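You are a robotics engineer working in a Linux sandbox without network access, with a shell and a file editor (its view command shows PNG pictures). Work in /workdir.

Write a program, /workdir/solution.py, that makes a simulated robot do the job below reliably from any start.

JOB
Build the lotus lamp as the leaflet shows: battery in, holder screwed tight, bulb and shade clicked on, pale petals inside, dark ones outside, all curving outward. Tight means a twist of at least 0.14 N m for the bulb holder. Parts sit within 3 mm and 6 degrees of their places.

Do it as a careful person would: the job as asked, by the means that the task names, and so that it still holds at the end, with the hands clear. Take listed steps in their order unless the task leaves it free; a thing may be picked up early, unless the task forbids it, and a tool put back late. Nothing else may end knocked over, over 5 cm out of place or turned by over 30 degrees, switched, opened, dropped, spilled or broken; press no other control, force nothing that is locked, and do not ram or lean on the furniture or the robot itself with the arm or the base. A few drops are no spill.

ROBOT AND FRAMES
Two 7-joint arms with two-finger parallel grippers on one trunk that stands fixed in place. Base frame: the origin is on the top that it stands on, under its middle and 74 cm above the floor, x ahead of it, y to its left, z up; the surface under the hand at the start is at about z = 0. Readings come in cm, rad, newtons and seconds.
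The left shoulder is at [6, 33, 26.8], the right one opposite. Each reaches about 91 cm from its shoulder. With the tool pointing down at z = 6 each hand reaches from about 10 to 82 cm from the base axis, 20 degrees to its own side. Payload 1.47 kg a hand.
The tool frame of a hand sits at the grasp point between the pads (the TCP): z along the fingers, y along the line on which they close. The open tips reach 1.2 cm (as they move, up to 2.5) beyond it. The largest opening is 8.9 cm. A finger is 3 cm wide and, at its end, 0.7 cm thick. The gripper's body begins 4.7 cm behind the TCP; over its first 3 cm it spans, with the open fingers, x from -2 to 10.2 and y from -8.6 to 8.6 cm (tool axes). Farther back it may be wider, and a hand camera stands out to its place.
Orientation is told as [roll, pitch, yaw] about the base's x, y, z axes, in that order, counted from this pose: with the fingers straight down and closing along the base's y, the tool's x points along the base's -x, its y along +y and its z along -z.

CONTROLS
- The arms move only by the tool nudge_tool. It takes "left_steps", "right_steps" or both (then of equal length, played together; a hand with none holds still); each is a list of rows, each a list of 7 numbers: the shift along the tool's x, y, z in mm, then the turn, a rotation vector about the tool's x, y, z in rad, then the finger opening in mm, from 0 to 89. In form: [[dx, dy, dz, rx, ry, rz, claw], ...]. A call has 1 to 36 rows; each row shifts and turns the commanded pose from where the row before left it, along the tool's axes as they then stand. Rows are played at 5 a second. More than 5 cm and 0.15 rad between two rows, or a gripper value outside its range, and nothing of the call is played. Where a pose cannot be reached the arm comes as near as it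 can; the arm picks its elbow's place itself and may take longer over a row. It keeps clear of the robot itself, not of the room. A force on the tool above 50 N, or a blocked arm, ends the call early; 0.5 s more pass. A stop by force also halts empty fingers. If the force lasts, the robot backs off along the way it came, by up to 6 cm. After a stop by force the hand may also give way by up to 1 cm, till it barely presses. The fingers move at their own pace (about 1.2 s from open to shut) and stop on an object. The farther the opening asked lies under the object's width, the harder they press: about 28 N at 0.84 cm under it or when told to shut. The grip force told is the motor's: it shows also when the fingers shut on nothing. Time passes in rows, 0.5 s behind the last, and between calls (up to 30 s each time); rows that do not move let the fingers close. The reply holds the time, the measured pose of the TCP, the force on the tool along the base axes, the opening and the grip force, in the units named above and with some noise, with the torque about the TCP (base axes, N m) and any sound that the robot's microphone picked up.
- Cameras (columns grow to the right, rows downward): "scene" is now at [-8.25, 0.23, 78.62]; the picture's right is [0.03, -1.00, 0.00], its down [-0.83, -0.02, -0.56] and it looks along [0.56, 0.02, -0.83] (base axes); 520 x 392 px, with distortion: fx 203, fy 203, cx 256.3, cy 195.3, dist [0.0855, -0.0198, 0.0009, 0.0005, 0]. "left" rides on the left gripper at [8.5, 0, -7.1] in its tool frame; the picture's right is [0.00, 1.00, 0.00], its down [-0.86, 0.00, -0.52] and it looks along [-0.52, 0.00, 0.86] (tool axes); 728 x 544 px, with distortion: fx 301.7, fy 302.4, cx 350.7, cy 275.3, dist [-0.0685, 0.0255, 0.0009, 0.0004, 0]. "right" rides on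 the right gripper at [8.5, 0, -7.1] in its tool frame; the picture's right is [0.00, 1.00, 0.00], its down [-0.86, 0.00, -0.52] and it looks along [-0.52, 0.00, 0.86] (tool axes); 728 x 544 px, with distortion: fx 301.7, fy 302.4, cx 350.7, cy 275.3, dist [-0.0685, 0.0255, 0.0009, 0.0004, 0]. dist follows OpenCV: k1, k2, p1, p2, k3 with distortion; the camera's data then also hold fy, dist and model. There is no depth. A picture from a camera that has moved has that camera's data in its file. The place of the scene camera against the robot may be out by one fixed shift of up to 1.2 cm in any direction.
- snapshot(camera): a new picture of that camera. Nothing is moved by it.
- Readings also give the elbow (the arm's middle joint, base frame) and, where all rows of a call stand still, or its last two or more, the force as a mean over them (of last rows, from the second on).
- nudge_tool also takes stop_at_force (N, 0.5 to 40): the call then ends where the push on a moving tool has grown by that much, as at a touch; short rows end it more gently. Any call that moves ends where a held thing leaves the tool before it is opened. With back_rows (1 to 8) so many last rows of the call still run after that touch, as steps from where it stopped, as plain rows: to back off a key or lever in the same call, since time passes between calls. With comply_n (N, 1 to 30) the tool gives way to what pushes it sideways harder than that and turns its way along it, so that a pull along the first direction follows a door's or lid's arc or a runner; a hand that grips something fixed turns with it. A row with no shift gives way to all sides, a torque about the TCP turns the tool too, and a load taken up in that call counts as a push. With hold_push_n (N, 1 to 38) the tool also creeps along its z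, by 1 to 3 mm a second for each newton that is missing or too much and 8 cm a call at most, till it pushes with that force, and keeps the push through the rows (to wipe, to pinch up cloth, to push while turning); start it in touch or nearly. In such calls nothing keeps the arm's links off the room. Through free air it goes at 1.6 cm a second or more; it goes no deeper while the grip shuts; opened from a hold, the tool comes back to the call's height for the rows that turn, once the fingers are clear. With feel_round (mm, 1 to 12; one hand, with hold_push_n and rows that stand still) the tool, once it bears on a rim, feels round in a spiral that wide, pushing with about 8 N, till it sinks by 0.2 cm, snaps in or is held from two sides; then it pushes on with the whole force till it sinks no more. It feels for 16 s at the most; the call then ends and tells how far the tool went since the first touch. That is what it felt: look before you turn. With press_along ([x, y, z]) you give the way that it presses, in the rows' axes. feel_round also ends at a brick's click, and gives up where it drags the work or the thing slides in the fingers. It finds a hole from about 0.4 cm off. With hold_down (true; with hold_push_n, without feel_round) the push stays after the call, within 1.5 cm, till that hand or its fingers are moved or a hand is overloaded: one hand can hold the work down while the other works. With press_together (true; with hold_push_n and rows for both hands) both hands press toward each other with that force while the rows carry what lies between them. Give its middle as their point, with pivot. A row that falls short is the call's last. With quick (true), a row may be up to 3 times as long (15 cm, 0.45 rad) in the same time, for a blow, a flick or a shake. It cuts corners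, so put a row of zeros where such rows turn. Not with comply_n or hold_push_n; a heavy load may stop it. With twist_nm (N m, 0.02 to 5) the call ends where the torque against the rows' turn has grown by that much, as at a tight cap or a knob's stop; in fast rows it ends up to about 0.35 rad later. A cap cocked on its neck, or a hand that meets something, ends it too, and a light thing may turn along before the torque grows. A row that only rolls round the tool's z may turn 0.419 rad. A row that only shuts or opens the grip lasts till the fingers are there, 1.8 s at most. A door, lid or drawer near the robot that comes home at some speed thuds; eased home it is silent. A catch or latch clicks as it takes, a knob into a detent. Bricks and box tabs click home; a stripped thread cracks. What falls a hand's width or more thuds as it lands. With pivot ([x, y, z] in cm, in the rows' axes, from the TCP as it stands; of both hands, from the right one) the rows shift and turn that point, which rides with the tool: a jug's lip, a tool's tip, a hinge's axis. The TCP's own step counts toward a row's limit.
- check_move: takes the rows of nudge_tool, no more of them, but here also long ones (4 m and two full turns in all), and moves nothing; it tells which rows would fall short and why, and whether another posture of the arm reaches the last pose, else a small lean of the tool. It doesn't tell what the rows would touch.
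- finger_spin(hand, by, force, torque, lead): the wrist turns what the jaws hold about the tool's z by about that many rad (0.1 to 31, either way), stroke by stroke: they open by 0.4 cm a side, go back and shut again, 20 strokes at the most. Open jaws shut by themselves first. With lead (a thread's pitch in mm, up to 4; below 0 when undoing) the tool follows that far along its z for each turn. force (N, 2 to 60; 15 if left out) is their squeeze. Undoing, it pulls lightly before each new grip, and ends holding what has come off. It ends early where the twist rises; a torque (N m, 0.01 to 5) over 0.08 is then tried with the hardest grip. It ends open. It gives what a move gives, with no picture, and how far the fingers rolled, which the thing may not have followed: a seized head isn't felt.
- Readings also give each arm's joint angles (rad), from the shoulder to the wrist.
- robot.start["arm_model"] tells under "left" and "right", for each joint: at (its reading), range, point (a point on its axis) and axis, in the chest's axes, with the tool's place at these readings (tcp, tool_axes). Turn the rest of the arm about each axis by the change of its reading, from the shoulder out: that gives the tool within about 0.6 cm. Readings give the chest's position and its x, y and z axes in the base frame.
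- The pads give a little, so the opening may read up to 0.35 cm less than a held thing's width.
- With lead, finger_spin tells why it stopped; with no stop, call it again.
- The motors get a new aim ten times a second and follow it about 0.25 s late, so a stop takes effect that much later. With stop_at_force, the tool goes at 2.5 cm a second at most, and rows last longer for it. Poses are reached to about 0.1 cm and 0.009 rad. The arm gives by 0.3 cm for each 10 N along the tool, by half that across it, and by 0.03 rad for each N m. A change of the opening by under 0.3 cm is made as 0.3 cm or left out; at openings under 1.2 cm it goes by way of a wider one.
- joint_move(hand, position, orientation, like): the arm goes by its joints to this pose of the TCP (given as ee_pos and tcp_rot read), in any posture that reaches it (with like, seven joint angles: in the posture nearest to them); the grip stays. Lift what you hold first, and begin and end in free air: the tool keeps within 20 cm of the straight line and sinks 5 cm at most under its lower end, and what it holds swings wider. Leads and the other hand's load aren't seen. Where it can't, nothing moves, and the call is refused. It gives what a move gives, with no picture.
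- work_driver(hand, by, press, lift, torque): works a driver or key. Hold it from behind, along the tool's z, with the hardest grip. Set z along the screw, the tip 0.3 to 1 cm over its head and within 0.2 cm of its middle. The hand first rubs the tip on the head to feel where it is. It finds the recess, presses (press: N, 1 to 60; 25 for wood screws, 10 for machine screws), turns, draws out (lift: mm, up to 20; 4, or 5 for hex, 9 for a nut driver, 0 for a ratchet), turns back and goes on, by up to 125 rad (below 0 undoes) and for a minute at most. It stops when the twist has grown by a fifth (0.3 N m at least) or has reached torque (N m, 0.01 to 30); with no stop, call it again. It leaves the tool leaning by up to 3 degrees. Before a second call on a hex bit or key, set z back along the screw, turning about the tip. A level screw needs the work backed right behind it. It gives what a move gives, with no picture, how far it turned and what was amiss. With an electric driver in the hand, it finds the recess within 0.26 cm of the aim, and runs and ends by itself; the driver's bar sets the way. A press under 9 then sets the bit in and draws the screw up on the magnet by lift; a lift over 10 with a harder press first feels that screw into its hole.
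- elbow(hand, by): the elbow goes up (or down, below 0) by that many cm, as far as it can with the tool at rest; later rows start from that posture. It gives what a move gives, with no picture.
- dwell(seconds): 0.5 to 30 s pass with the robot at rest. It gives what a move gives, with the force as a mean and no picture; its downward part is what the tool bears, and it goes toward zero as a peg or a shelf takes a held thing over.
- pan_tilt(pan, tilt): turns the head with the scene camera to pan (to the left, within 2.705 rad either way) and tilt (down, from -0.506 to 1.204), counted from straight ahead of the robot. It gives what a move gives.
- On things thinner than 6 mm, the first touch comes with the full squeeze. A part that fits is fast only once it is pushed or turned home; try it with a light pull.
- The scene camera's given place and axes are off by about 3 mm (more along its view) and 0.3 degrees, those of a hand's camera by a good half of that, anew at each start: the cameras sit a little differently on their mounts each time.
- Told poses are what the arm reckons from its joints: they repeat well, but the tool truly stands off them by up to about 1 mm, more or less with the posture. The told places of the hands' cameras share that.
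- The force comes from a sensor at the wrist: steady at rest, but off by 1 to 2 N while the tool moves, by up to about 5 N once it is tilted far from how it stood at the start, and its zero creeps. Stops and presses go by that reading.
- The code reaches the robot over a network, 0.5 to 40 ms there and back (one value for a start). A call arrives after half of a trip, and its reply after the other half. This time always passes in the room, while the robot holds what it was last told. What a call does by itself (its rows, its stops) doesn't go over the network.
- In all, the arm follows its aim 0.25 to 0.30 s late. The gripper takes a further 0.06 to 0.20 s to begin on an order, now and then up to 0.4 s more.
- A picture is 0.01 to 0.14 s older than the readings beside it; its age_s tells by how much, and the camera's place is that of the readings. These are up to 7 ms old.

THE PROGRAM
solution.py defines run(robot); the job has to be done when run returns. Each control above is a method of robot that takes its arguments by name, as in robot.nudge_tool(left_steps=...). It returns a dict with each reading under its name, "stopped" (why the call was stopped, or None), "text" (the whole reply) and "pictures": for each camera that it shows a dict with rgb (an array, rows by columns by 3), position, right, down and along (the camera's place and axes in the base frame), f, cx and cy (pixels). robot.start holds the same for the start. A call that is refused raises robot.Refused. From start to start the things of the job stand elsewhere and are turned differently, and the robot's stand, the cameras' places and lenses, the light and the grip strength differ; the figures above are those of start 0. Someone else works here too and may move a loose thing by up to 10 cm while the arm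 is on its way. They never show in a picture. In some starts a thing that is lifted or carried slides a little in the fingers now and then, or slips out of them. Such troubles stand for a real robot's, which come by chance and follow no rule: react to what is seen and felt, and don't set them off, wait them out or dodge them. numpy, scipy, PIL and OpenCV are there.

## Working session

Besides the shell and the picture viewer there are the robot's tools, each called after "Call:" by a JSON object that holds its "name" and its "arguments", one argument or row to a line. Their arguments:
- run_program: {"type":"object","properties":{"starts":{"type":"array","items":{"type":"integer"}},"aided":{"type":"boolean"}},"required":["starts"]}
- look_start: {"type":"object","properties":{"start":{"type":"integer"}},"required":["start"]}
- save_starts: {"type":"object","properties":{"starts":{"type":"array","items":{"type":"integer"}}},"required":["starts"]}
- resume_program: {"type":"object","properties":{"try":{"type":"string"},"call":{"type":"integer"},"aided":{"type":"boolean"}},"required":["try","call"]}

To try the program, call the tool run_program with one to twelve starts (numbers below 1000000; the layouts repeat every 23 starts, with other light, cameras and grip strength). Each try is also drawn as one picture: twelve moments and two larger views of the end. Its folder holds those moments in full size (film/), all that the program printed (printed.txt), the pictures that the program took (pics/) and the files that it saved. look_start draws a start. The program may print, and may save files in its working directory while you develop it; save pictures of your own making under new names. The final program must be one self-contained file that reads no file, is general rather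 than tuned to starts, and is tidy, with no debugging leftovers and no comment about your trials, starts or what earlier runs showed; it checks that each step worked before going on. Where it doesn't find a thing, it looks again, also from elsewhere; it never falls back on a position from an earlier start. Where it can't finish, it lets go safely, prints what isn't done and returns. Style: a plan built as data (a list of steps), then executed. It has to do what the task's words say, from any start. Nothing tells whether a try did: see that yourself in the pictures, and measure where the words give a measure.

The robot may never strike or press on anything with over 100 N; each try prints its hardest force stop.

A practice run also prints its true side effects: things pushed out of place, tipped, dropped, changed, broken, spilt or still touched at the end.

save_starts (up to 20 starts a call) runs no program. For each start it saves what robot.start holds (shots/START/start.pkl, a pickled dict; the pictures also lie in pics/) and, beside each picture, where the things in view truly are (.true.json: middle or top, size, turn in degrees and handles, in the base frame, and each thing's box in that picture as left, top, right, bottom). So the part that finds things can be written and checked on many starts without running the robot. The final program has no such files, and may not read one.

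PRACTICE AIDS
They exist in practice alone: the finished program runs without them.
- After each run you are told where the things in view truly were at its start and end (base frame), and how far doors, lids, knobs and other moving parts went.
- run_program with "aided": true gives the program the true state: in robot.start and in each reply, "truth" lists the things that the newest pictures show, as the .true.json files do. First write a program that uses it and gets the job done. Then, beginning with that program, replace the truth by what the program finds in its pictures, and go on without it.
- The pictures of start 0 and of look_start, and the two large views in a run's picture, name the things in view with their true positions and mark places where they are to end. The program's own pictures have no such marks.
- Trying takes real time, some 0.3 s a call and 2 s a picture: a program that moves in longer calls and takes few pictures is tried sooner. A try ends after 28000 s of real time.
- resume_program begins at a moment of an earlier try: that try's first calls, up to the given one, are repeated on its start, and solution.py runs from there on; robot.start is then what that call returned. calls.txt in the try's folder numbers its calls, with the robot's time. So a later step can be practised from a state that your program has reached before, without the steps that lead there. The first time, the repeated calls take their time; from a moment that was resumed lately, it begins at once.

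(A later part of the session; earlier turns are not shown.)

```bash
cd /workdir; ls; wc -l src/*.py; cat mk.sh; ls dev
```

```text
__pycache__
dev
mk.sh
mont.py
pics
runs
shots
solution.py
src
start0
tr.py
v
   116 src/00_head.py
   432 src/10_arms.py
   126 src/20_shapes.py
   202 src/30_views.py
   128 src/35_base.py
   173 src/40_kinds.py
   347 src/45_find.py
   164 src/50_bench.py
   368 src/60_hands.py
   278 src/70_plan.py
  2334 total
#!/bin/bash
cd /workdir; cat "$@" > solution.py; python3 -m py_compile solution.py
base0.npy
c1.py
cal0.pk
col.pk
devlib.py
e1.py
e10.py
e11.py
e12.py
e13.py
e14.py
e15.py
e16.py
e17.py
e18.py
e19.py
e2.py
e20.py
e21.py
e22.py
e3.py
e4.py
e5.py
e6.py
e7.py
e8.py
e9.py
ed.py
fake.py
lab.pk
lib0.py
log.py
m_base.py
m_fing.py
m_fix.py
m_lay.py
m_leaf.py
m_parts.py
m_parts2.py
m_petal.py
m_petal2.py
m_petal3.py
m_petal4.py
meas.py
mont.py
off.py
petal0.npz
petal1.npz
res.py
src_run030
t_1.py
t_10.py
t_11.py
t_12.py
t_13.py
t_14.py
t_15.py
t_16.py
t_17.py
t_18.py
t_19.py
t_2.py
t_20.py
t_21.py
t_22.py
t_23.py
t_24.py
t_25.py
t_26.py
t_3.py
t_30.py
t_31.py
t_32.py
t_33.py
t_34.py
t_35.py
t_36.py
t_4.py
t_5.py
t_6.py
t_7.py
t_8.py
t_9.py
t_b.py
t_b2.py
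t_base.py
t_bd.py
t_c.py
t_cal.py
t_col.py
t_f2.py
t_find.py
t_g2.py
t_gr.py
t_hand.py
t_lab.py
t_lbl.py
t_ov.py
t_plan.py
t_reach.py
t_show.py
t_sock.py
t_st.py
t_w.py
t_w2.py
tp.py
v1.py
x1.py
x10.py
x11.py
x12.py
x13.py
x14.py
x15.py
x16.py
x17.py
x18.py
x19.py
x2.py
x3.py
x4.py
x5.py
x6.py
x6h.py
x7.py
x8.py
x9.py
xlib.py
```

```bash
cd /workdir; cat src/70_plan.py
```

```text
# ---------------------------------------------------------------------------- the plan

@dataclass(eq=False)
class Step:
    """One part to fit. Heights are counted from its seat."""
    title: str
    kind: Kind
    seat: np.ndarray          # the part's pose when it is home, in the frame of the lamp's base
    rim: float                # the height at which it meets its place
    rest: float               # the height down to which it is lowered
    finish: str               # what is then done to it
    standoff: float = 0.0     # how far outside of its place it comes down, to pass the parts that are there


PLAN = [Step('battery in', BATTERY_KIND, shift(z=2.9), 2.3, 0.6, 'drop_in'),
        Step('holder screwed tight', HOLDER_KIND, shift(z=4.05), 2.3, 0.95, 'screw'),
        Step('bulb clicked on', BULB_KIND, shift(z=7.15), 0.8, 0.1, 'click'),
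        Step('shade clicked on', SHADE_KIND, shift(z=7.0), 1.0, 0.1, 'click')]
PLAN += [Step(f'{kind.name} in socket {k + 1}', kind, SOCKETS[kind.shape][k] @ shift(z=-1.78), 1.78, 0.0, 'leave', standoff)
         for kind, standoff in ((PALE_KIND, 0.0), (DARK_KIND, 2.0)) for k in (0, 2, 4, 6, 1, 3, 5, 7)]

ATTEMPTS = 12
TIGHT = 0.25                  # N m
PITCH = 0.2                   # of the holder's thread
LIGHT, FIRM = 3, 28           # N


class Builder:
    """Carries out the plan's steps and checks each."""

    def __init__(self, robot):
        self.body = Body(robot)
        self.bench = Bench(self.body)
        self.fetcher = Fetcher(self.bench, [Thing(step.kind, step.seat) for step in PLAN])
        self.done, self.setbacks = {}, 0              # setbacks: with the part that is in hand

    def carry_out(self, step):
        """Tries the step until it has worked; whether it has."""
        trouble, self.setbacks, self.fetcher.misses = None, 0, []
        for attempt in range(ATTEMPTS):
            try:
                if trouble:
                    self.recover(trouble, attempt)
                arm = self.fetcher.fetch(Thing(step.kind, self.bench.base @ step.seat))
                self.lower(arm, step, self.bring(arm, step))
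                self.note_fitted(step, getattr(self, step.finish)(arm, step))
                return True
            except Exception as error:
                trouble = error
                print(f'{step.title}: {trouble}')
        return False

    def note_fitted(self, step, thing):
        self.bench.loose.remove(thing)
        thing.pose = self.bench.base @ step.seat
        self.bench.fitted.append(thing)
        self.bench.update()
        self.done[step] = thing

    def stand_back(self):
        """Takes the hands back from what they are at, and returns the spots where a part was lost."""
        spots = []
        for arm in self.bench.arms:
            arm.target = arm.pose
            if arm.held and not arm.holds:
                arm.held = None
                spots.append(arm.pose[:3, 3])
        for arm in sorted(self.bench.arms, key=lambda arm: bool(arm.held)):
            if not arm.held and arm.holds:
                arm.grip(arm.width + 1.2)
            if arm.room(arm.joints[None])[0] < 1.5:
                arm.ease(arm.pose @ shift(z=-8))
        return spots

    def recover(self, trouble, attempt):
        """Gets the hands clear and finds out afresh what the trouble has put in doubt."""
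        for spot in self.stand_back() + ([trouble.spot] if isinstance(trouble, Changed) else []):
            self.bench.search(spot)
        if isinstance(trouble, Missing):
            self.bench.survey(30 + 3 * (attempt % 2), 2 * (attempt % 4) - 2)
        if isinstance(trouble, Misfit):
            self.bench.look_for_base()
        arm = self.fetcher.laden()
        self.setbacks = self.setbacks + 1 if arm else 0
        if arm and (isinstance(trouble, Awkward) or self.setbacks > 2):
            self.fetcher.put_down(arm)
            self.setbacks = 0
        elif arm and arm.grasp.by_end:
            self.fetcher.show(arm)

    def tool_over(self, arm, seat, height, standoff=0.0):
        return self.bench.base @ seat @ shift(0, standoff, height) @ inverse(arm.held.pose)

    def bring(self, arm, step):
        """Carries the part to just over its place; returns the seat, turned as suits the arm."""
        bench = self.bench
        seats = [step.seat @ turn(EZ, angle) for angle in ([0] if step.kind.is_petal else np.arange(0, 6.2, 0.5))]
        top = max([thing.points[:, 2].max() for thing in bench.fitted] + [6])
        heights = [top + 2 - step.seat[2, 3]] + [8, 5.5] * (step.standoff > 0)
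        options = list(itertools.product(heights, seats))
        for least in (0.42, 0.25, 0.15):
            arm.other.rest()
            paths = [[self.tool_over(arm, seat, height, step.standoff), self.tool_over(arm, seat, 0)] for height, seat in options]
            best = arm.choose(paths, [-0.2 * height for height, _ in options])
            if best is None:
                self.fetcher.misses.append(arm)
                raise Awkward(f'the {arm.name} hand finds no way to the lamp')
            seat, near = options[best][1], step.rim + 1.2
            if self.look_ahead(arm, least):
                arm.slide(self.tool_over(arm, seat, near, step.standoff), self.tool_over(arm, seat, near), step=2, must=True)
                if self.look_ahead(arm, least):
                    return seat
                arm.slide(self.tool_over(arm, seat, near, step.standoff), paths[best][0], step=2, must=True)
            self.fetcher.show(arm)
        raise Trouble(f'the {step.kind.name} keeps sliding in the fingers')

    def look_ahead(self, arm, least):
        """Looks at the part in hand and at the lamp below; whether the part sits as it did."""
        view, before = arm.look(), self.bench.base
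        steady = arm.steady(view, least)
        self.bench.follow_base(view.behind([Thing(arm.held.kind, arm.pose @ arm.held.pose)]))
        if apart(before, self.bench.base)[0] > 1.5:
            raise Trouble('the lamp has moved')
        return steady

    def lower(self, arm, step, seat):
        """Lets the part down into its place, feeling round for it if it lands on the rim."""
        def too_high():
            arm.check()
            return (inverse(self.bench.base @ seat) @ arm.pose @ arm.held.pose)[2, 3] > step.rest + 0.4

        arm.ease(self.tool_over(arm, seat, step.rim + 0.9))
        arm.slide(self.tool_over(arm, seat, step.rim + 0.5))
        arm.bear(self.tool_over(arm, seat, step.rest - 0.45), LIGHT)
        if too_high():
            arm.feel_round()
        if too_high():
            self.lift_out(arm, step, seat, 'does not go in')

    def lift_out(self, arm, step, seat, fault):
        """Gives up this attempt, with the part in hand and clear of the lamp."""
        arm.ease(shift(z=step.rim + 1.2) @ arm.target, 0.7)
        above = self.tool_over(arm, seat, step.rim + 1.2, step.standoff)
        arm.slide(above, shift(z=9) @ above, step=2)
        raise Misfit(f'the {step.kind.name} {fault}')

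    def look_back(self, arm, thing):
        """Takes the open hand back from the part, and returns its view of it."""
        arm.ease(arm.target @ shift(z=-5))
        arm.slide(shift(z=4) @ arm.target, opening=FULL_OPEN)
        view = arm.look()
        self.bench.follow_base(view.behind([thing]))
        return view

    def touch(self, arm, step, force):
        """Presses the part with the shut fingertips, and returns how far above its seat it then is."""
        top = self.bench.base @ step.seat @ shift(z=step.kind.shape.points[:, 2].max())
        on_top = aim(-EZ, arm.pose[:3, 0], top[:3, 3]) @ shift(z=-tip_reach(0))
        arm.slide(shift(z=step.rim + 1.2) @ on_top, step=1.5, must=True)
        arm.grip(0)
        arm.bear(shift(z=-0.8) @ on_top, force, straight=force > LIGHT)
        height = arm.pose[2, 3] - on_top[2, 3]
        arm.slide(shift(z=1) @ on_top, step=0.4)
        arm.slide(shift(z=step.rim + 3) @ on_top)
        arm.grip(step.kind.width + 2)
        return height

    def hand_on(self, arm, step, height):
        """The tool's pose, turned as it is now, in the end grasp on a round part that stands this high over its seat."""
        tips = self.bench.base @ step.seat @ shift(z=height) @ step.kind.tips
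        return aim(-EZ, arm.pose[:3, 0], tips[:3, 3]) @ shift(z=-tip_reach(step.kind.width))

    def take_back(self, arm, step, thing, height, fault):
        """Takes a part that isn't fitted as it should be off its place again."""
        if height > -0.5:
            thing.pose = self.bench.base @ step.seat @ shift(z=max(height, 0))
            arm.feel(self.hand_on(arm, step, max(height, 0)), 4)
            if step.kind is HOLDER_KIND:
                self.spin(arm, -30, 3 * TIGHT)
            if self.fetcher.squeeze(arm, step.kind, step.kind.width):
                self.bench.loose.remove(thing)
                arm.held = Thing(step.kind, inverse(step.kind.end_grasps()[0]))
                self.lift_out(arm, step, inverse(self.bench.base) @ self.hand_on(arm, step, 0) @ arm.held.pose, fault)
        raise Changed(f'the {step.kind.name} {fault}', thing.middle)

    def spin(self, arm, angle, torque):
        """Spins the holder on or off by about this angle; whether it was stopped by this torque."""
        reply = self.body.call('finger_spin', hand=arm.name, by=angle, force=25, torque=torque,
                               lead=10 * PITCH * np.sign(angle))
        arm.target, arm.opening = arm.pose, arm.width
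        return 'torque asked' in str(reply['stopped'])

    def tighten(self, arm, stroke=2.4):
        """Turns the holder on by one stroke, the last of it in small steps; whether the wrist then feels it tight."""
        arm.slide(arm.target @ turn(EZ, min(0, arm.roll_room() - stroke - 0.6)), turn_step=0.3, must=True)
        if not self.fetcher.squeeze(arm, HOLDER_KIND, HOLDER_KIND.width):
            arm.grip(7)
            return False
        idle = arm.torque[2]
        arm.slide(arm.target @ turn(EZ, stroke) @ shift(z=PITCH * stroke / (2 * np.pi)), turn_step=0.1, twist_nm=0.1)
        for _ in range(12):
            if 0.06 < arm.torque[2] - idle < TIGHT:
                arm.slide(arm.target @ turn(EZ, 0.05))
        tight = arm.torque[2] - idle >= TIGHT
        arm.grip(7)
        return tight

    def drop_in(self, arm, step):
        thing = self.bench.release(arm)
        self.look_back(arm, thing)
        height = self.touch(arm, step, LIGHT)
        if abs(height) > 0.3:
            self.take_back(arm, step, thing, height, 'is not at its height')
        return thing

    def screw(self, arm, step):
        thing = self.bench.release(arm)
        arm.grip(7)
        arm.ease(self.hand_on(arm, step, step.rest - 0.1))
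        tight = self.spin(arm, 15.5, TIGHT) or any(self.tighten(arm) for _ in range(5))
        self.look_back(arm, thing)
        height = self.touch(arm, step, LIGHT)
        if abs(height) > 0.3 or not tight:
            self.take_back(arm, step, thing, height, 'does not come tight at its height')
        return thing

    def click(self, arm, step):
        thing, snaps = self.bench.release(arm), self.body.snaps
        self.look_back(arm, thing)
        for _ in range(3):
            height = self.touch(arm, step, FIRM)
            if self.body.snaps > snaps:
                return thing
            if abs(height) > 0.4:
                break
        self.take_back(arm, step, thing, height, 'does not click')

    def leave(self, arm, step):
        thing = self.bench.release(arm)
        if not self.in_place(step, [self.look_back(arm, thing)]):
            raise Changed(f'the {step.kind.name} does not stand in its socket', thing.middle)
        return thing

    def in_place(self, step, views):
        home = Thing(step.kind, self.bench.base @ step.seat)
        seen = settle(home, views, (10, 6, 4, 2, 2), (0.2, 0.05))
        return seen.support > 0.25 and filled(seen, views)[1] > 0.5 and np.linalg.norm(seen.middle - home.middle) < 0.8

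    def build(self):
        self.bench.locate()
        self.bench.survey()
        for step in PLAN:
            if not self.carry_out(step):
                return

    def stand_down(self):
        """Leaves the hands empty and clear of the lamp."""
        for _ in range(3 * (self.bench.base is not None)):
            try:
                self.stand_back()
                if self.fetcher.laden():
                    self.fetcher.put_down(self.fetcher.laden())
                for arm in self.bench.arms:
                    arm.rest()
                return
            except Trouble as trouble:
                print(f'standing down: {trouble}')


def run(robot):
    builder = Builder(robot)
    try:
        builder.build()
    except Trouble as trouble:
        print(trouble)
    builder.stand_down()
    left = [step.title for step in PLAN if step not in builder.done]
    print(f'Not done: {", ".join(left)}.' if left else 'The lamp is built.')
```

```bash
cd /workdir; cat src/60_hands.py
```

```text
# ---------------------------------------------------------------------------- getting a part in hand

class Fetcher:
    """Gets parts off the table and into the grasp that they are fitted with."""

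    def __init__(self, bench, lamp):
        self.bench, self.lamp = bench, lamp           # lamp: all the parts, fitted, in the frame of its base
        self.failures, self.misses = [], []           # grasps that have failed, and arms that didn't get to the place
        self.pushes = []                              # where parts have been pushed

    def laden(self):
        return next((arm for arm in self.bench.arms if arm.held), None)

    def fetch(self, home):
        """Returns the arm that holds a part by its end, of the kind that belongs in this place."""
        kind, arm = home.kind, self.laden()
        if arm and arm.held.kind is not kind:
            self.put_down(arm)
            arm = None
        if not arm:
            self.make_way(home)
            arm = self.pick_one(home)
        if not arm.grasp.by_end:
            arm = self.hand_over(arm)
        if kind is BATTERY_KIND and self.upside_down(arm):
            arm.held = turned_over(arm.held)
            arm.grasp = Grasp(arm.grasp.pose, arm.held.pose, kind.width, False)
            arm = self.hand_over(arm)
        return arm

    def upside_down(self, arm):
        """Whether the battery's print shows that it is held by its foot."""
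        sign = print_upright(arm.look(), arm.pose @ arm.held.pose)
        for angle in (np.pi / 2, 0, np.pi):
            if abs(sign) < 0.05:
                sign += print_upright(self.show(arm, [angle])[-1], arm.pose @ arm.held.pose)
        return sign < -0.03

    def show(self, arm, angles=(0, np.pi, 0.5, -0.5, 2.6, -2.6)):
        """Holds the part up, turned by one of the angles, and inspects it."""
        arm.other.rest()
        spot = self.bench.board @ shift(0, 12 * arm.side, 20)
        arm.choose([[spot @ turn(EZ, arm.side * angle) @ inverse(arm.held.pose)] for angle in angles])
        return self.inspect(arm)

    @staticmethod
    def inspect(arm):
        """Has both cameras see how the part sits in the hand; returns the views."""
        middle, views = carry(arm.pose, arm.held.middle), [arm.look()]
        for x, y in ((0, 19), (9, 16), (-9, 16)):
            if len(views) < 2:
                view = arm.other.watch(middle + (x, -y * arm.side, 9), middle, (0, np.pi))
                views += [view] if view else []
        arm.measure(views)
        return views

    def hemmed_in(self, thing, kinds):
        """Whether the thing will lose its good grasps when the parts of these kinds are fitted."""
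        def best(points):
            return max([grasp.merit for grasp in rank_grasps(thing, points, self.bench.floor)], default=-9)

        if self.bench.from_lamp(thing) > 25:
            return False
        fixtures = self.bench.fixtures()
        later = best(np.concatenate([fixtures] + [carry(self.bench.base, part.points) for part in self.lamp if part.kind in kinds]))
        return later < 1 and later < best(fixtures) - 0.2

    def make_way(self, home):
        """Sets aside the loose parts of other kinds that lie where a part is to be fitted, or would be hemmed in."""
        column = cKDTree(home.points[:, :2])
        for thing in list(self.bench.loose):
            if thing.kind is not home.kind and thing in self.bench.loose:
                high = thing.points[thing.points[:, 2] > 4.2, :2]
                if column.query(high)[0].min(initial=9) < 0.5 or self.hemmed_in(thing, KINDS[:KINDS.index(thing.kind)]):
                    choice = self.choose([thing])
                    if choice:
                        self.put_down(self.pick(*choice))

    def pick_one(self, home):
        """Picks up the handiest part for this place; if there is none, it sets aside or pushes what it can, to make one."""
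        bench, kind = self.bench, home.kind

        def uncovered(group):
            return [thing for thing in group if not covering(thing, bench.loose)]

        def promising(group):
            return [thing for thing in uncovered(group)
                    if sum(cdist([pose[:3, 3]], thing.points).min() < 3.5 for pose in self.failures) < 3]

        for _ in range(4):
            things = [thing for thing in bench.loose if thing.kind is kind]
            if not things:
                raise Missing(f'no {kind.name} is to be seen')
            covers = [cover for thing in things for cover in covering(thing, bench.loose)]
            covers += [upper for cover in covers for upper in covering(cover, bench.loose)]
            neighbours = [other for other in bench.loose for thing in things
                          if other is not thing and cKDTree(thing.points).query(other.points)[0].min() < 2]
            for group, place in ((promising(things), home), (promising(covers), None), (promising(neighbours), None),
                                 (promising(things), None), (None, None), (things, home), (covers + things, None)):
                choice = group and self.choose(group, place)
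                if choice and place:
                    return self.pick(*choice)
                if choice:
                    self.put_down(self.pick(*choice), across=choice[1] in things)
                if choice or group is None and any(self.push(thing) for thing in uncovered(things + covers)):
                    break
            else:
                break
        raise Missing(f'no {kind.name} can be grasped')

    def choose(self, things, home=None):
        """The best arm, thing, grasp and path, to fit the thing at its home or just to move it; None if there is none.

        Things near the lamp go first, before it grows over them.
        """
        bench, scored, fitting = self.bench, [], dict.fromkeys(self.bench.arms, 0.0)
        for arm in bench.arms if home else ():
            ends = [home.pose @ place @ end for place in (shift(), shift(0, 3, 6.5)) for end in home.kind.end_grasps()]
            fitting[arm] = arm.postures(ends)[1].min(1).reshape(2, -1).max(0).min() + 6 * self.misses.count(arm)
        urgent = {thing: len(things) > 1 and self.hemmed_in(thing, KINDS[:KINDS.index(thing.kind) + 1]) for thing in things}
        for rank, thing in enumerate(sorted(urgent, key=lambda thing: (not urgent[thing], bench.from_lamp(thing)))):
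            ranked = rank_grasps(thing, bench.solids(thing), bench.floor)
            cover = sum(overlap(thing, other)[0] for other in covering(thing, bench.loose))
            for arm in bench.arms:
                grasps = [grasp for grasp in ranked if arm.may_reach(grasp.pose) and arm.side * thing.middle[1] > -22]
                grasps = [grasp for grasp in grasps[:30] + grasps[30::max(1, len(grasps) // 60)]
                          if not home or leads_on(thing.kind, grasp)]
                strains = arm.postures([grasp.pose for grasp in grasps])[1].min(1) if grasps else []
                for grasp, strain in zip(grasps, strains):
                    misses = sum(apart(grasp.pose, pose)[0] < 1.5 for pose in self.failures)
                    cost = 0.4 * (strain + fitting[arm if grasp.by_end else arm.other]) + 0.6 * misses + 6 * cover
                    cost += 0.05 * rank - 1.5 * urgent[thing] - 0.01 * min(arm.side * thing.middle[1], 10)
                    scored += [(grasp.merit - cost, arm, thing, grasp)] if np.isfinite(cost) else []
            scored.sort(key=lambda entry: -entry[0])
            if scored and scored[0][0] > 1.2:
                choice = self.first_in_reach(scored)
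                if choice:
                    return choice
                scored = []
        return self.first_in_reach(scored)

    def first_in_reach(self, scored):
        for _, arm, thing, grasp in scored[:6] + scored[6:80:5]:
            arm.other.rest()
            for path in self.approaches(grasp):
                if arm.way(path[0], path[1:]) is not None:
                    return arm, thing, grasp, path
        return None

    def approaches(self, grasp):
        """Paths into the grasp that begin where the open hand is clear of everything.

        The first is straight; the second leans, which spares the elbow when the part is near or far.
        """
        solids, centre = self.bench.solids(), shift(*grasp.pose[:3, 3])
        solids = solids[(solids[:, 2] > 5) & (np.linalg.norm(solids - grasp.pose[:3, 3], axis=1) < 35)]
        for lean in [0] + [0.35] * int(centre[0, 3] < 36) + [-0.35] * int(centre[0, 3] > 56):
            poses = [centre @ turn(EY, lean) @ inverse(centre) @ grasp.pose @ shift(z=-back) for back in (11, 14, 17)]
            clear = (pose for pose in poses if box_gaps(hand_boxes(FULL_OPEN), carry(inverse(pose), solids)).min(initial=9) > 1.5)
            yield [next(clear, poses[-1]), grasp.pose @ shift(z=-4.5), grasp.pose]

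    def pick(self, arm, thing, grasp, path):
        """Takes the thing, looking at it twice on the way down, and lifts it."""
        bench, hold, views = self.bench, grasp.hold, []
        arm.travel(path, FULL_OPEN)
        for reaches in ((12, 8, 5, 3, 2, 2), (7, 5, 3, 2, 2)):
            if views:
                arm.grip(grasp.opening)
                self.approach(arm, thing.pose @ inverse(hold) @ shift(z=-4.5), thing)
            view = arm.look()
            views.append(bench.before(view, thing))
            seen = settle(thing, views, reaches, (0.4, 0.1))
            full = filled(seen, views[-1:])[1] > (0.5 if thing.kind.is_petal else 0.35)
            if seen.support < 0.3 or not full or np.linalg.norm(seen.middle - thing.middle) > 1.3:
                self.failures.append(grasp.pose)
                raise Changed(f'the {thing.kind.name} is not where it was', thing.middle)
            thing.pose = foremost([seen, settle(turned_over(seen), views, (14, 10, 7, 5, 3, 2, 2))], 0.07).pose
            if thing.pose is not seen.pose:
                raise Trouble(f'the {thing.kind.name} lies the other way round')
            if len(views) == 1 and not bench.fresh and bench.surprising(view, thing.middle):
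                raise Changed(f'something has come to lie near the {thing.kind.name}', thing.middle)
        goal = thing.pose @ inverse(hold)
        room = headroom(goal @ shift(z=tip_reach(grasp.width)), grasp.width, grasp.opening, bench.floor)
        goal = shift(z=np.clip(0.05 - room, 0, 0.3)) @ goal
        bench.fresh = False
        arm.slide(goal @ shift(z=-3.5), must=True)
        short = arm.feel(goal, 4)
        if short > 0.7 or not self.squeeze(arm, thing.kind, grasp.width):
            self.failures.append(grasp.pose)
            raise Changed(f'the {thing.kind.name} was missed', thing.middle)
        hold = inverse(arm.pose) @ thing.pose if short else hold
        bench.loose.remove(thing)
        bench.update()
        arm.held, arm.grasp = Thing(thing.kind, hold), grasp
        lifted = shift(z=3.5 if thing.pose[2, 2] > 0.8 else 2) @ arm.target
        if arm.slide(lifted, step=0.5, stop_at_force=12):
            arm.check()
            self.failures.append(grasp.pose)
            raise Changed(f'the {thing.kind.name} is stuck', bench.release(arm).middle)
        arm.slide(lifted @ shift(z=-3), shift(z=1) @ path[0])
        arm.check()
        return arm

    @staticmethod
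    def approach(arm, goal, thing):
        if arm.ease(goal, 3):
            raise Changed(f'something is in the way to the {thing.kind.name}', thing.middle)

    @staticmethod
    def squeeze(arm, kind, width):
        """Shuts the fingers on a part of this width, no harder than it bears; whether they hold it."""
        arm.grip(max(width - kind.squeeze, 0.15))
        if arm.grip_force < 6 and width > 1:
            arm.grip(arm.opening - 0.31)
        return arm.holds and -0.55 < arm.width - width < 0.45

    def hand_over(self, giver):
        """Passes the part to the other hand, which takes it by its end."""
        taker, kind = giver.other, giver.held.kind
        taker.rest()
        ends = self.hold_out(giver, list(second_grasps(kind, giver.grasp)))
        views = [giver.look()]
        if not giver.make_out(views):
            views = self.inspect(giver)
        goals = [giver.pose @ giver.held.pose @ end for end in ends]
        best = next((i for i, goal in enumerate(goals) if taker.travel([goal @ shift(z=-7), goal], kind.width + 1.6)), None)
        if best is None:
            raise Trouble(f'the {taker.name} hand finds no way to the {kind.name}')
        giver.measure(views + [taker.look()])
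        part = giver.pose @ giver.held.pose
        goal = part @ ends[best]
        taker.slide(goal @ shift(z=-4.3), must=True)
        if taker.feel(goal, 4, 0.6) > 1.0 or not self.squeeze(taker, kind, kind.width):
            raise Trouble(f'the {taker.name} hand missed the {kind.name}')
        giver.grip(giver.grasp.width + 1.5)
        taker.held, taker.grasp = Thing(kind, inverse(taker.pose) @ part), Grasp(goal, inverse(ends[best]), kind.width, True)
        giver.held = None
        giver.slide(giver.target @ shift(z=-3))
        giver.slide(giver.target @ shift(z=-5), opening=FULL_OPEN)
        taker.measure([giver.look(), taker.look()])
        giver.rest()
        return taker

    def hold_out(self, giver, ends):
        """Holds the part out to the other hand, and returns that hand's end grasps, the handiest first."""
        hold, kind = giver.held.pose, giver.held.kind
        if not ends:
            raise Awkward(f'the {kind.name} is not held so that it can be passed on')
        tips = hold @ kind.tips
        offer = inverse(aim(-tips[:3, 2], (-0.2, 0, 1), tips[:3, 3]))
        head_on = tips[2, 2] < -0.8
        options = list(itertools.product((12, 0) if head_on else (17, 12), (0.08, 0.25) if head_on else (0.55, 0.8), (0, 0.6, -0.6)))
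        poses = [aim((0, -giver.side * np.cos(rise), np.sin(rise)), -EZ, carry(self.bench.board, (0, giver.side * y, 22)))
                 @ turn(EZ, roll) @ offer for y, rise, roll in options]
        costs = giver.other.postures([pose @ hold @ end for pose in poses for end in ends])[1].min(1).reshape(len(poses), -1)
        costs += [0 if kind.is_petal else 8 * abs((hold @ end)[1, 1]) for end in ends]
        best = giver.choose([[pose] for pose in poses], costs.min(1) + [abs(roll) - 0.1 * y for y, _, roll in options], 8)
        if best is None:
            raise Awkward(f'the hands find no place to pass the {kind.name}')
        return [ends[i] for i in np.argsort(costs[best])[:4]]

    def push(self, thing):
        """Pushes a part to a handier spot with the sides of the fingertips; whether there was a way."""
        bench, arm, plans, costs = self.bench, self.bench.arm_for(thing.middle), [], []
        for way in map(heading, np.arange(0, 6.2, np.pi / 6)):
            for pose, opening, length in self.strokes(thing, way) if way[0] > -0.1 or thing.middle[0] > 35 else ():
                repeats = sum(np.linalg.norm(pose[:3, 3] - spot) < 1.5 for spot in self.pushes)
                cost = 3 * repeats + 0.4 * (opening == 0) - self.prospect(arm, thing, length * way)
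                corner = shift(1.5, 0, tip_reach(opening))
                for lean, flip in itertools.product((0, 0.35), (0, np.pi)):
                    start, end = (pose @ shift(x) @ corner @ turn(EY, -lean) @ inverse(corner) @ turn(EZ, flip)
                                  for x in (-0.8, length))
                    plans.append(([shift(z=9) @ start, start, end], opening, pose[:3, 3], length * way))
                    costs.append(5 * (cost + lean) + arm.postures([start])[1].min())
        arm.other.rest()
        best = arm.choose([path for path, *_ in plans], np.array(costs), 12) if plans else None
        if best is None:
            return False
        (_, start, _), opening, spot, move = plans[best]
        self.failures, bench.fresh = [], False
        self.pushes.append(spot)
        arm.grip(opening)
        arm.slide(shift(z=4) @ start, must=True)
        if arm.feel(start, 3) < 0.4:
            arm.feel(shift(*move + 0.8 * unit(move)) @ arm.target, 6, 9, 0.3)
            arm.slide(shift(*-0.5 * unit(move)) @ arm.target)
        arm.slide(shift(z=9) @ arm.target, step=1.5)
        bench.search(thing.middle + move / 2)
        return True

    def strokes(self, thing, way):
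        """Level strokes that push the thing this way and touch nothing else: pose at the touch, opening and length."""
        ground = thing.middle + lattice((-12, 12, 61), (-12, 12, 61), (0, 0, 1))
        ground[:, 2] = self.bench.floor(ground) - 0.15
        solids = np.r_[self.bench.solids(thing), ground]
        solids = solids[np.linalg.norm(solids - thing.middle, axis=1) < 30]
        for height, opening in itertools.product(np.arange(0.15, thing.points[:, 2].max() - 0.6, 0.89), (3, 0)):
            pose = aim(-EZ, way, np.r_[thing.middle[:2], height + tip_reach(opening)])
            boxes = np.r_[hand_boxes(opening), np.sort(hand_boxes(opening) * (-1, 1, 1), 1)]
            touch = sweep(boxes, carry(inverse(pose), thing.points), -0.05)[0].min(initial=99)
            enters, leaves = sweep(boxes, carry(inverse(pose), solids), 0.25)
            free = enters[leaves > touch - 0.8].min(initial=99) - touch
            lengths = [length for length in sorted({min(free, 2.5), min(free, 5)}) if length > 1.5 and touch < 0.5]
            lengths = [length for length in lengths if sweep(boxes, carry(inverse(pose), self.pushed(thing, length * way).points),
                                                             -0.05)[0].min(initial=99) < touch + length + 0.7]
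            if lengths:
                return [(pose @ shift(touch), opening, length) for length in lengths]
        return []

    def pushed(self, thing, move):
        """The thing as it would lie after this move, level and on the floor."""
        across = thing.pose[:3, 0]
        level = spin(np.cross(across, unit(across * (1, 1, 0))) * thing.kind.is_petal)
        moved = Thing(thing.kind, frame(level, thing.middle + move) @ shift(*-thing.middle) @ thing.pose)
        moved.pose[2, 3] -= (moved.points[:, 2] - self.bench.floor(moved.points)).min()
        return moved

    def prospect(self, arm, thing, move):
        """How good a grasp is to be had on the thing once it is pushed by this move, less for what it would run into."""
        bench, solids = self.bench, self.bench.solids(thing)
        swept = np.concatenate([thing.points + share * move for share in (0.25, 0.5, 0.75, 1)])
        gaps, nearest = cKDTree(solids[:, :2]).query(swept[:, :2], 3)
        blocked = ((gaps < 0.5) & (solids[nearest, 2] > swept[:, 2:] + 0.3)).any(1).mean()
        floor, grasps = bench.floor(swept), rank_grasps(self.pushed(thing, move), solids, bench.floor)[:12]
        strains = arm.postures([grasp.pose for grasp in grasps])[1].min(1) if grasps else []
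        merit = max([grasp.merit - 0.4 * strain for grasp, strain in zip(grasps, strains)] + [-1])
        return merit - 30 * (blocked + np.mean(floor < 0)) - 3 * np.mean(swept[:, 2] < floor - 0.3) + 0.05 * np.linalg.norm(move)

    def put_down(self, arm, across=False):
        """Lays the part on a free spot of the board or of the table beside it; with across, where the other hand gets at it."""
        bench, thing = self.bench, arm.held
        level = frame(arm.grasp.pose[:3, :3])
        if arm.grasp.by_end:
            level = frame(FINGERS_DOWN) @ turn(EX, 0.8 * np.sign(thing.pose[1, 1]) * thing.kind.is_petal)
        fingers = lattice((-1.5, 1.5, 3), (-arm.width / 2 - 2, arm.width / 2 + 2, 9), (tip_reach(arm.width), 0, 1))
        taken = cKDTree(bench.solids()[:, :2])
        wanted = [other.points[:, :2] for other in bench.loose if not other.kind.is_petal]
        wanted = cKDTree(np.concatenate(wanted + [[bench.base[:2, 3]]]))
        spots = carry(bench.board, lattice((-10, 16, 14), (-40, 48, 45), (0, 0, 1)))
        spots[:, 2] = bench.floor(spots)
        goals, costs = [], []
        for yaw in np.arange(0, 6.2, np.pi / 6):
            pose = turn(EZ, yaw) @ level
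            points = carry(pose, np.r_[thing.points[::4], fingers])
            origin = np.r_[carry(pose, thing.middle)[:2], points[:, 2].min()]
            placed = spots[:, None] + points - origin
            room = np.minimum(taken.query(placed[..., :2], distance_upper_bound=3)[0],
                              wanted.query(placed[..., :2], distance_upper_bound=6)[0] - 2.5).min(1).clip(max=3)
            uneven = np.ptp(bench.floor(placed.reshape(-1, 3)).reshape(len(spots), -1), axis=1) > 0
            from_lamp = np.linalg.norm(spots - bench.base[:3, 3], axis=1)
            cost = 0.03 * np.linalg.norm(spots - arm.pose[:3, 3], axis=1) - 3 * room - 0.4 * from_lamp.clip(max=21)
            cost += 9 * uneven - 2 * spots[:, 2] + 0.5 * np.maximum(-arm.side * spots[:, 1] - 20, 0)
            cost += across * 0.5 * np.clip(arm.side * spots[:, 1] - 8, 0, 12)
            for i in np.argsort(cost)[:2]:
                goals.append(shift(*spots[i] - origin) @ pose)
                costs.append(cost[i])
        arm.other.rest()
        best = arm.choose([[shift(z=12) @ goal, goal] for goal in goals], np.array(costs), 12)
        if best is None:
            raise Trouble(f'there is no place to put the {thing.kind.name} down')
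        arm.slide(shift(z=4) @ goals[best], must=True)
        if arm.feel(goals[best], 3) > 1.5:
            raise Changed(f'something is in the way of laying the {thing.kind.name} down', carry(goals[best], thing.middle))
        spot = bench.release(arm).middle
        arm.slide(arm.target @ shift(z=-6), shift(z=6) @ arm.target @ shift(z=-6))
        bench.search(spot)
```

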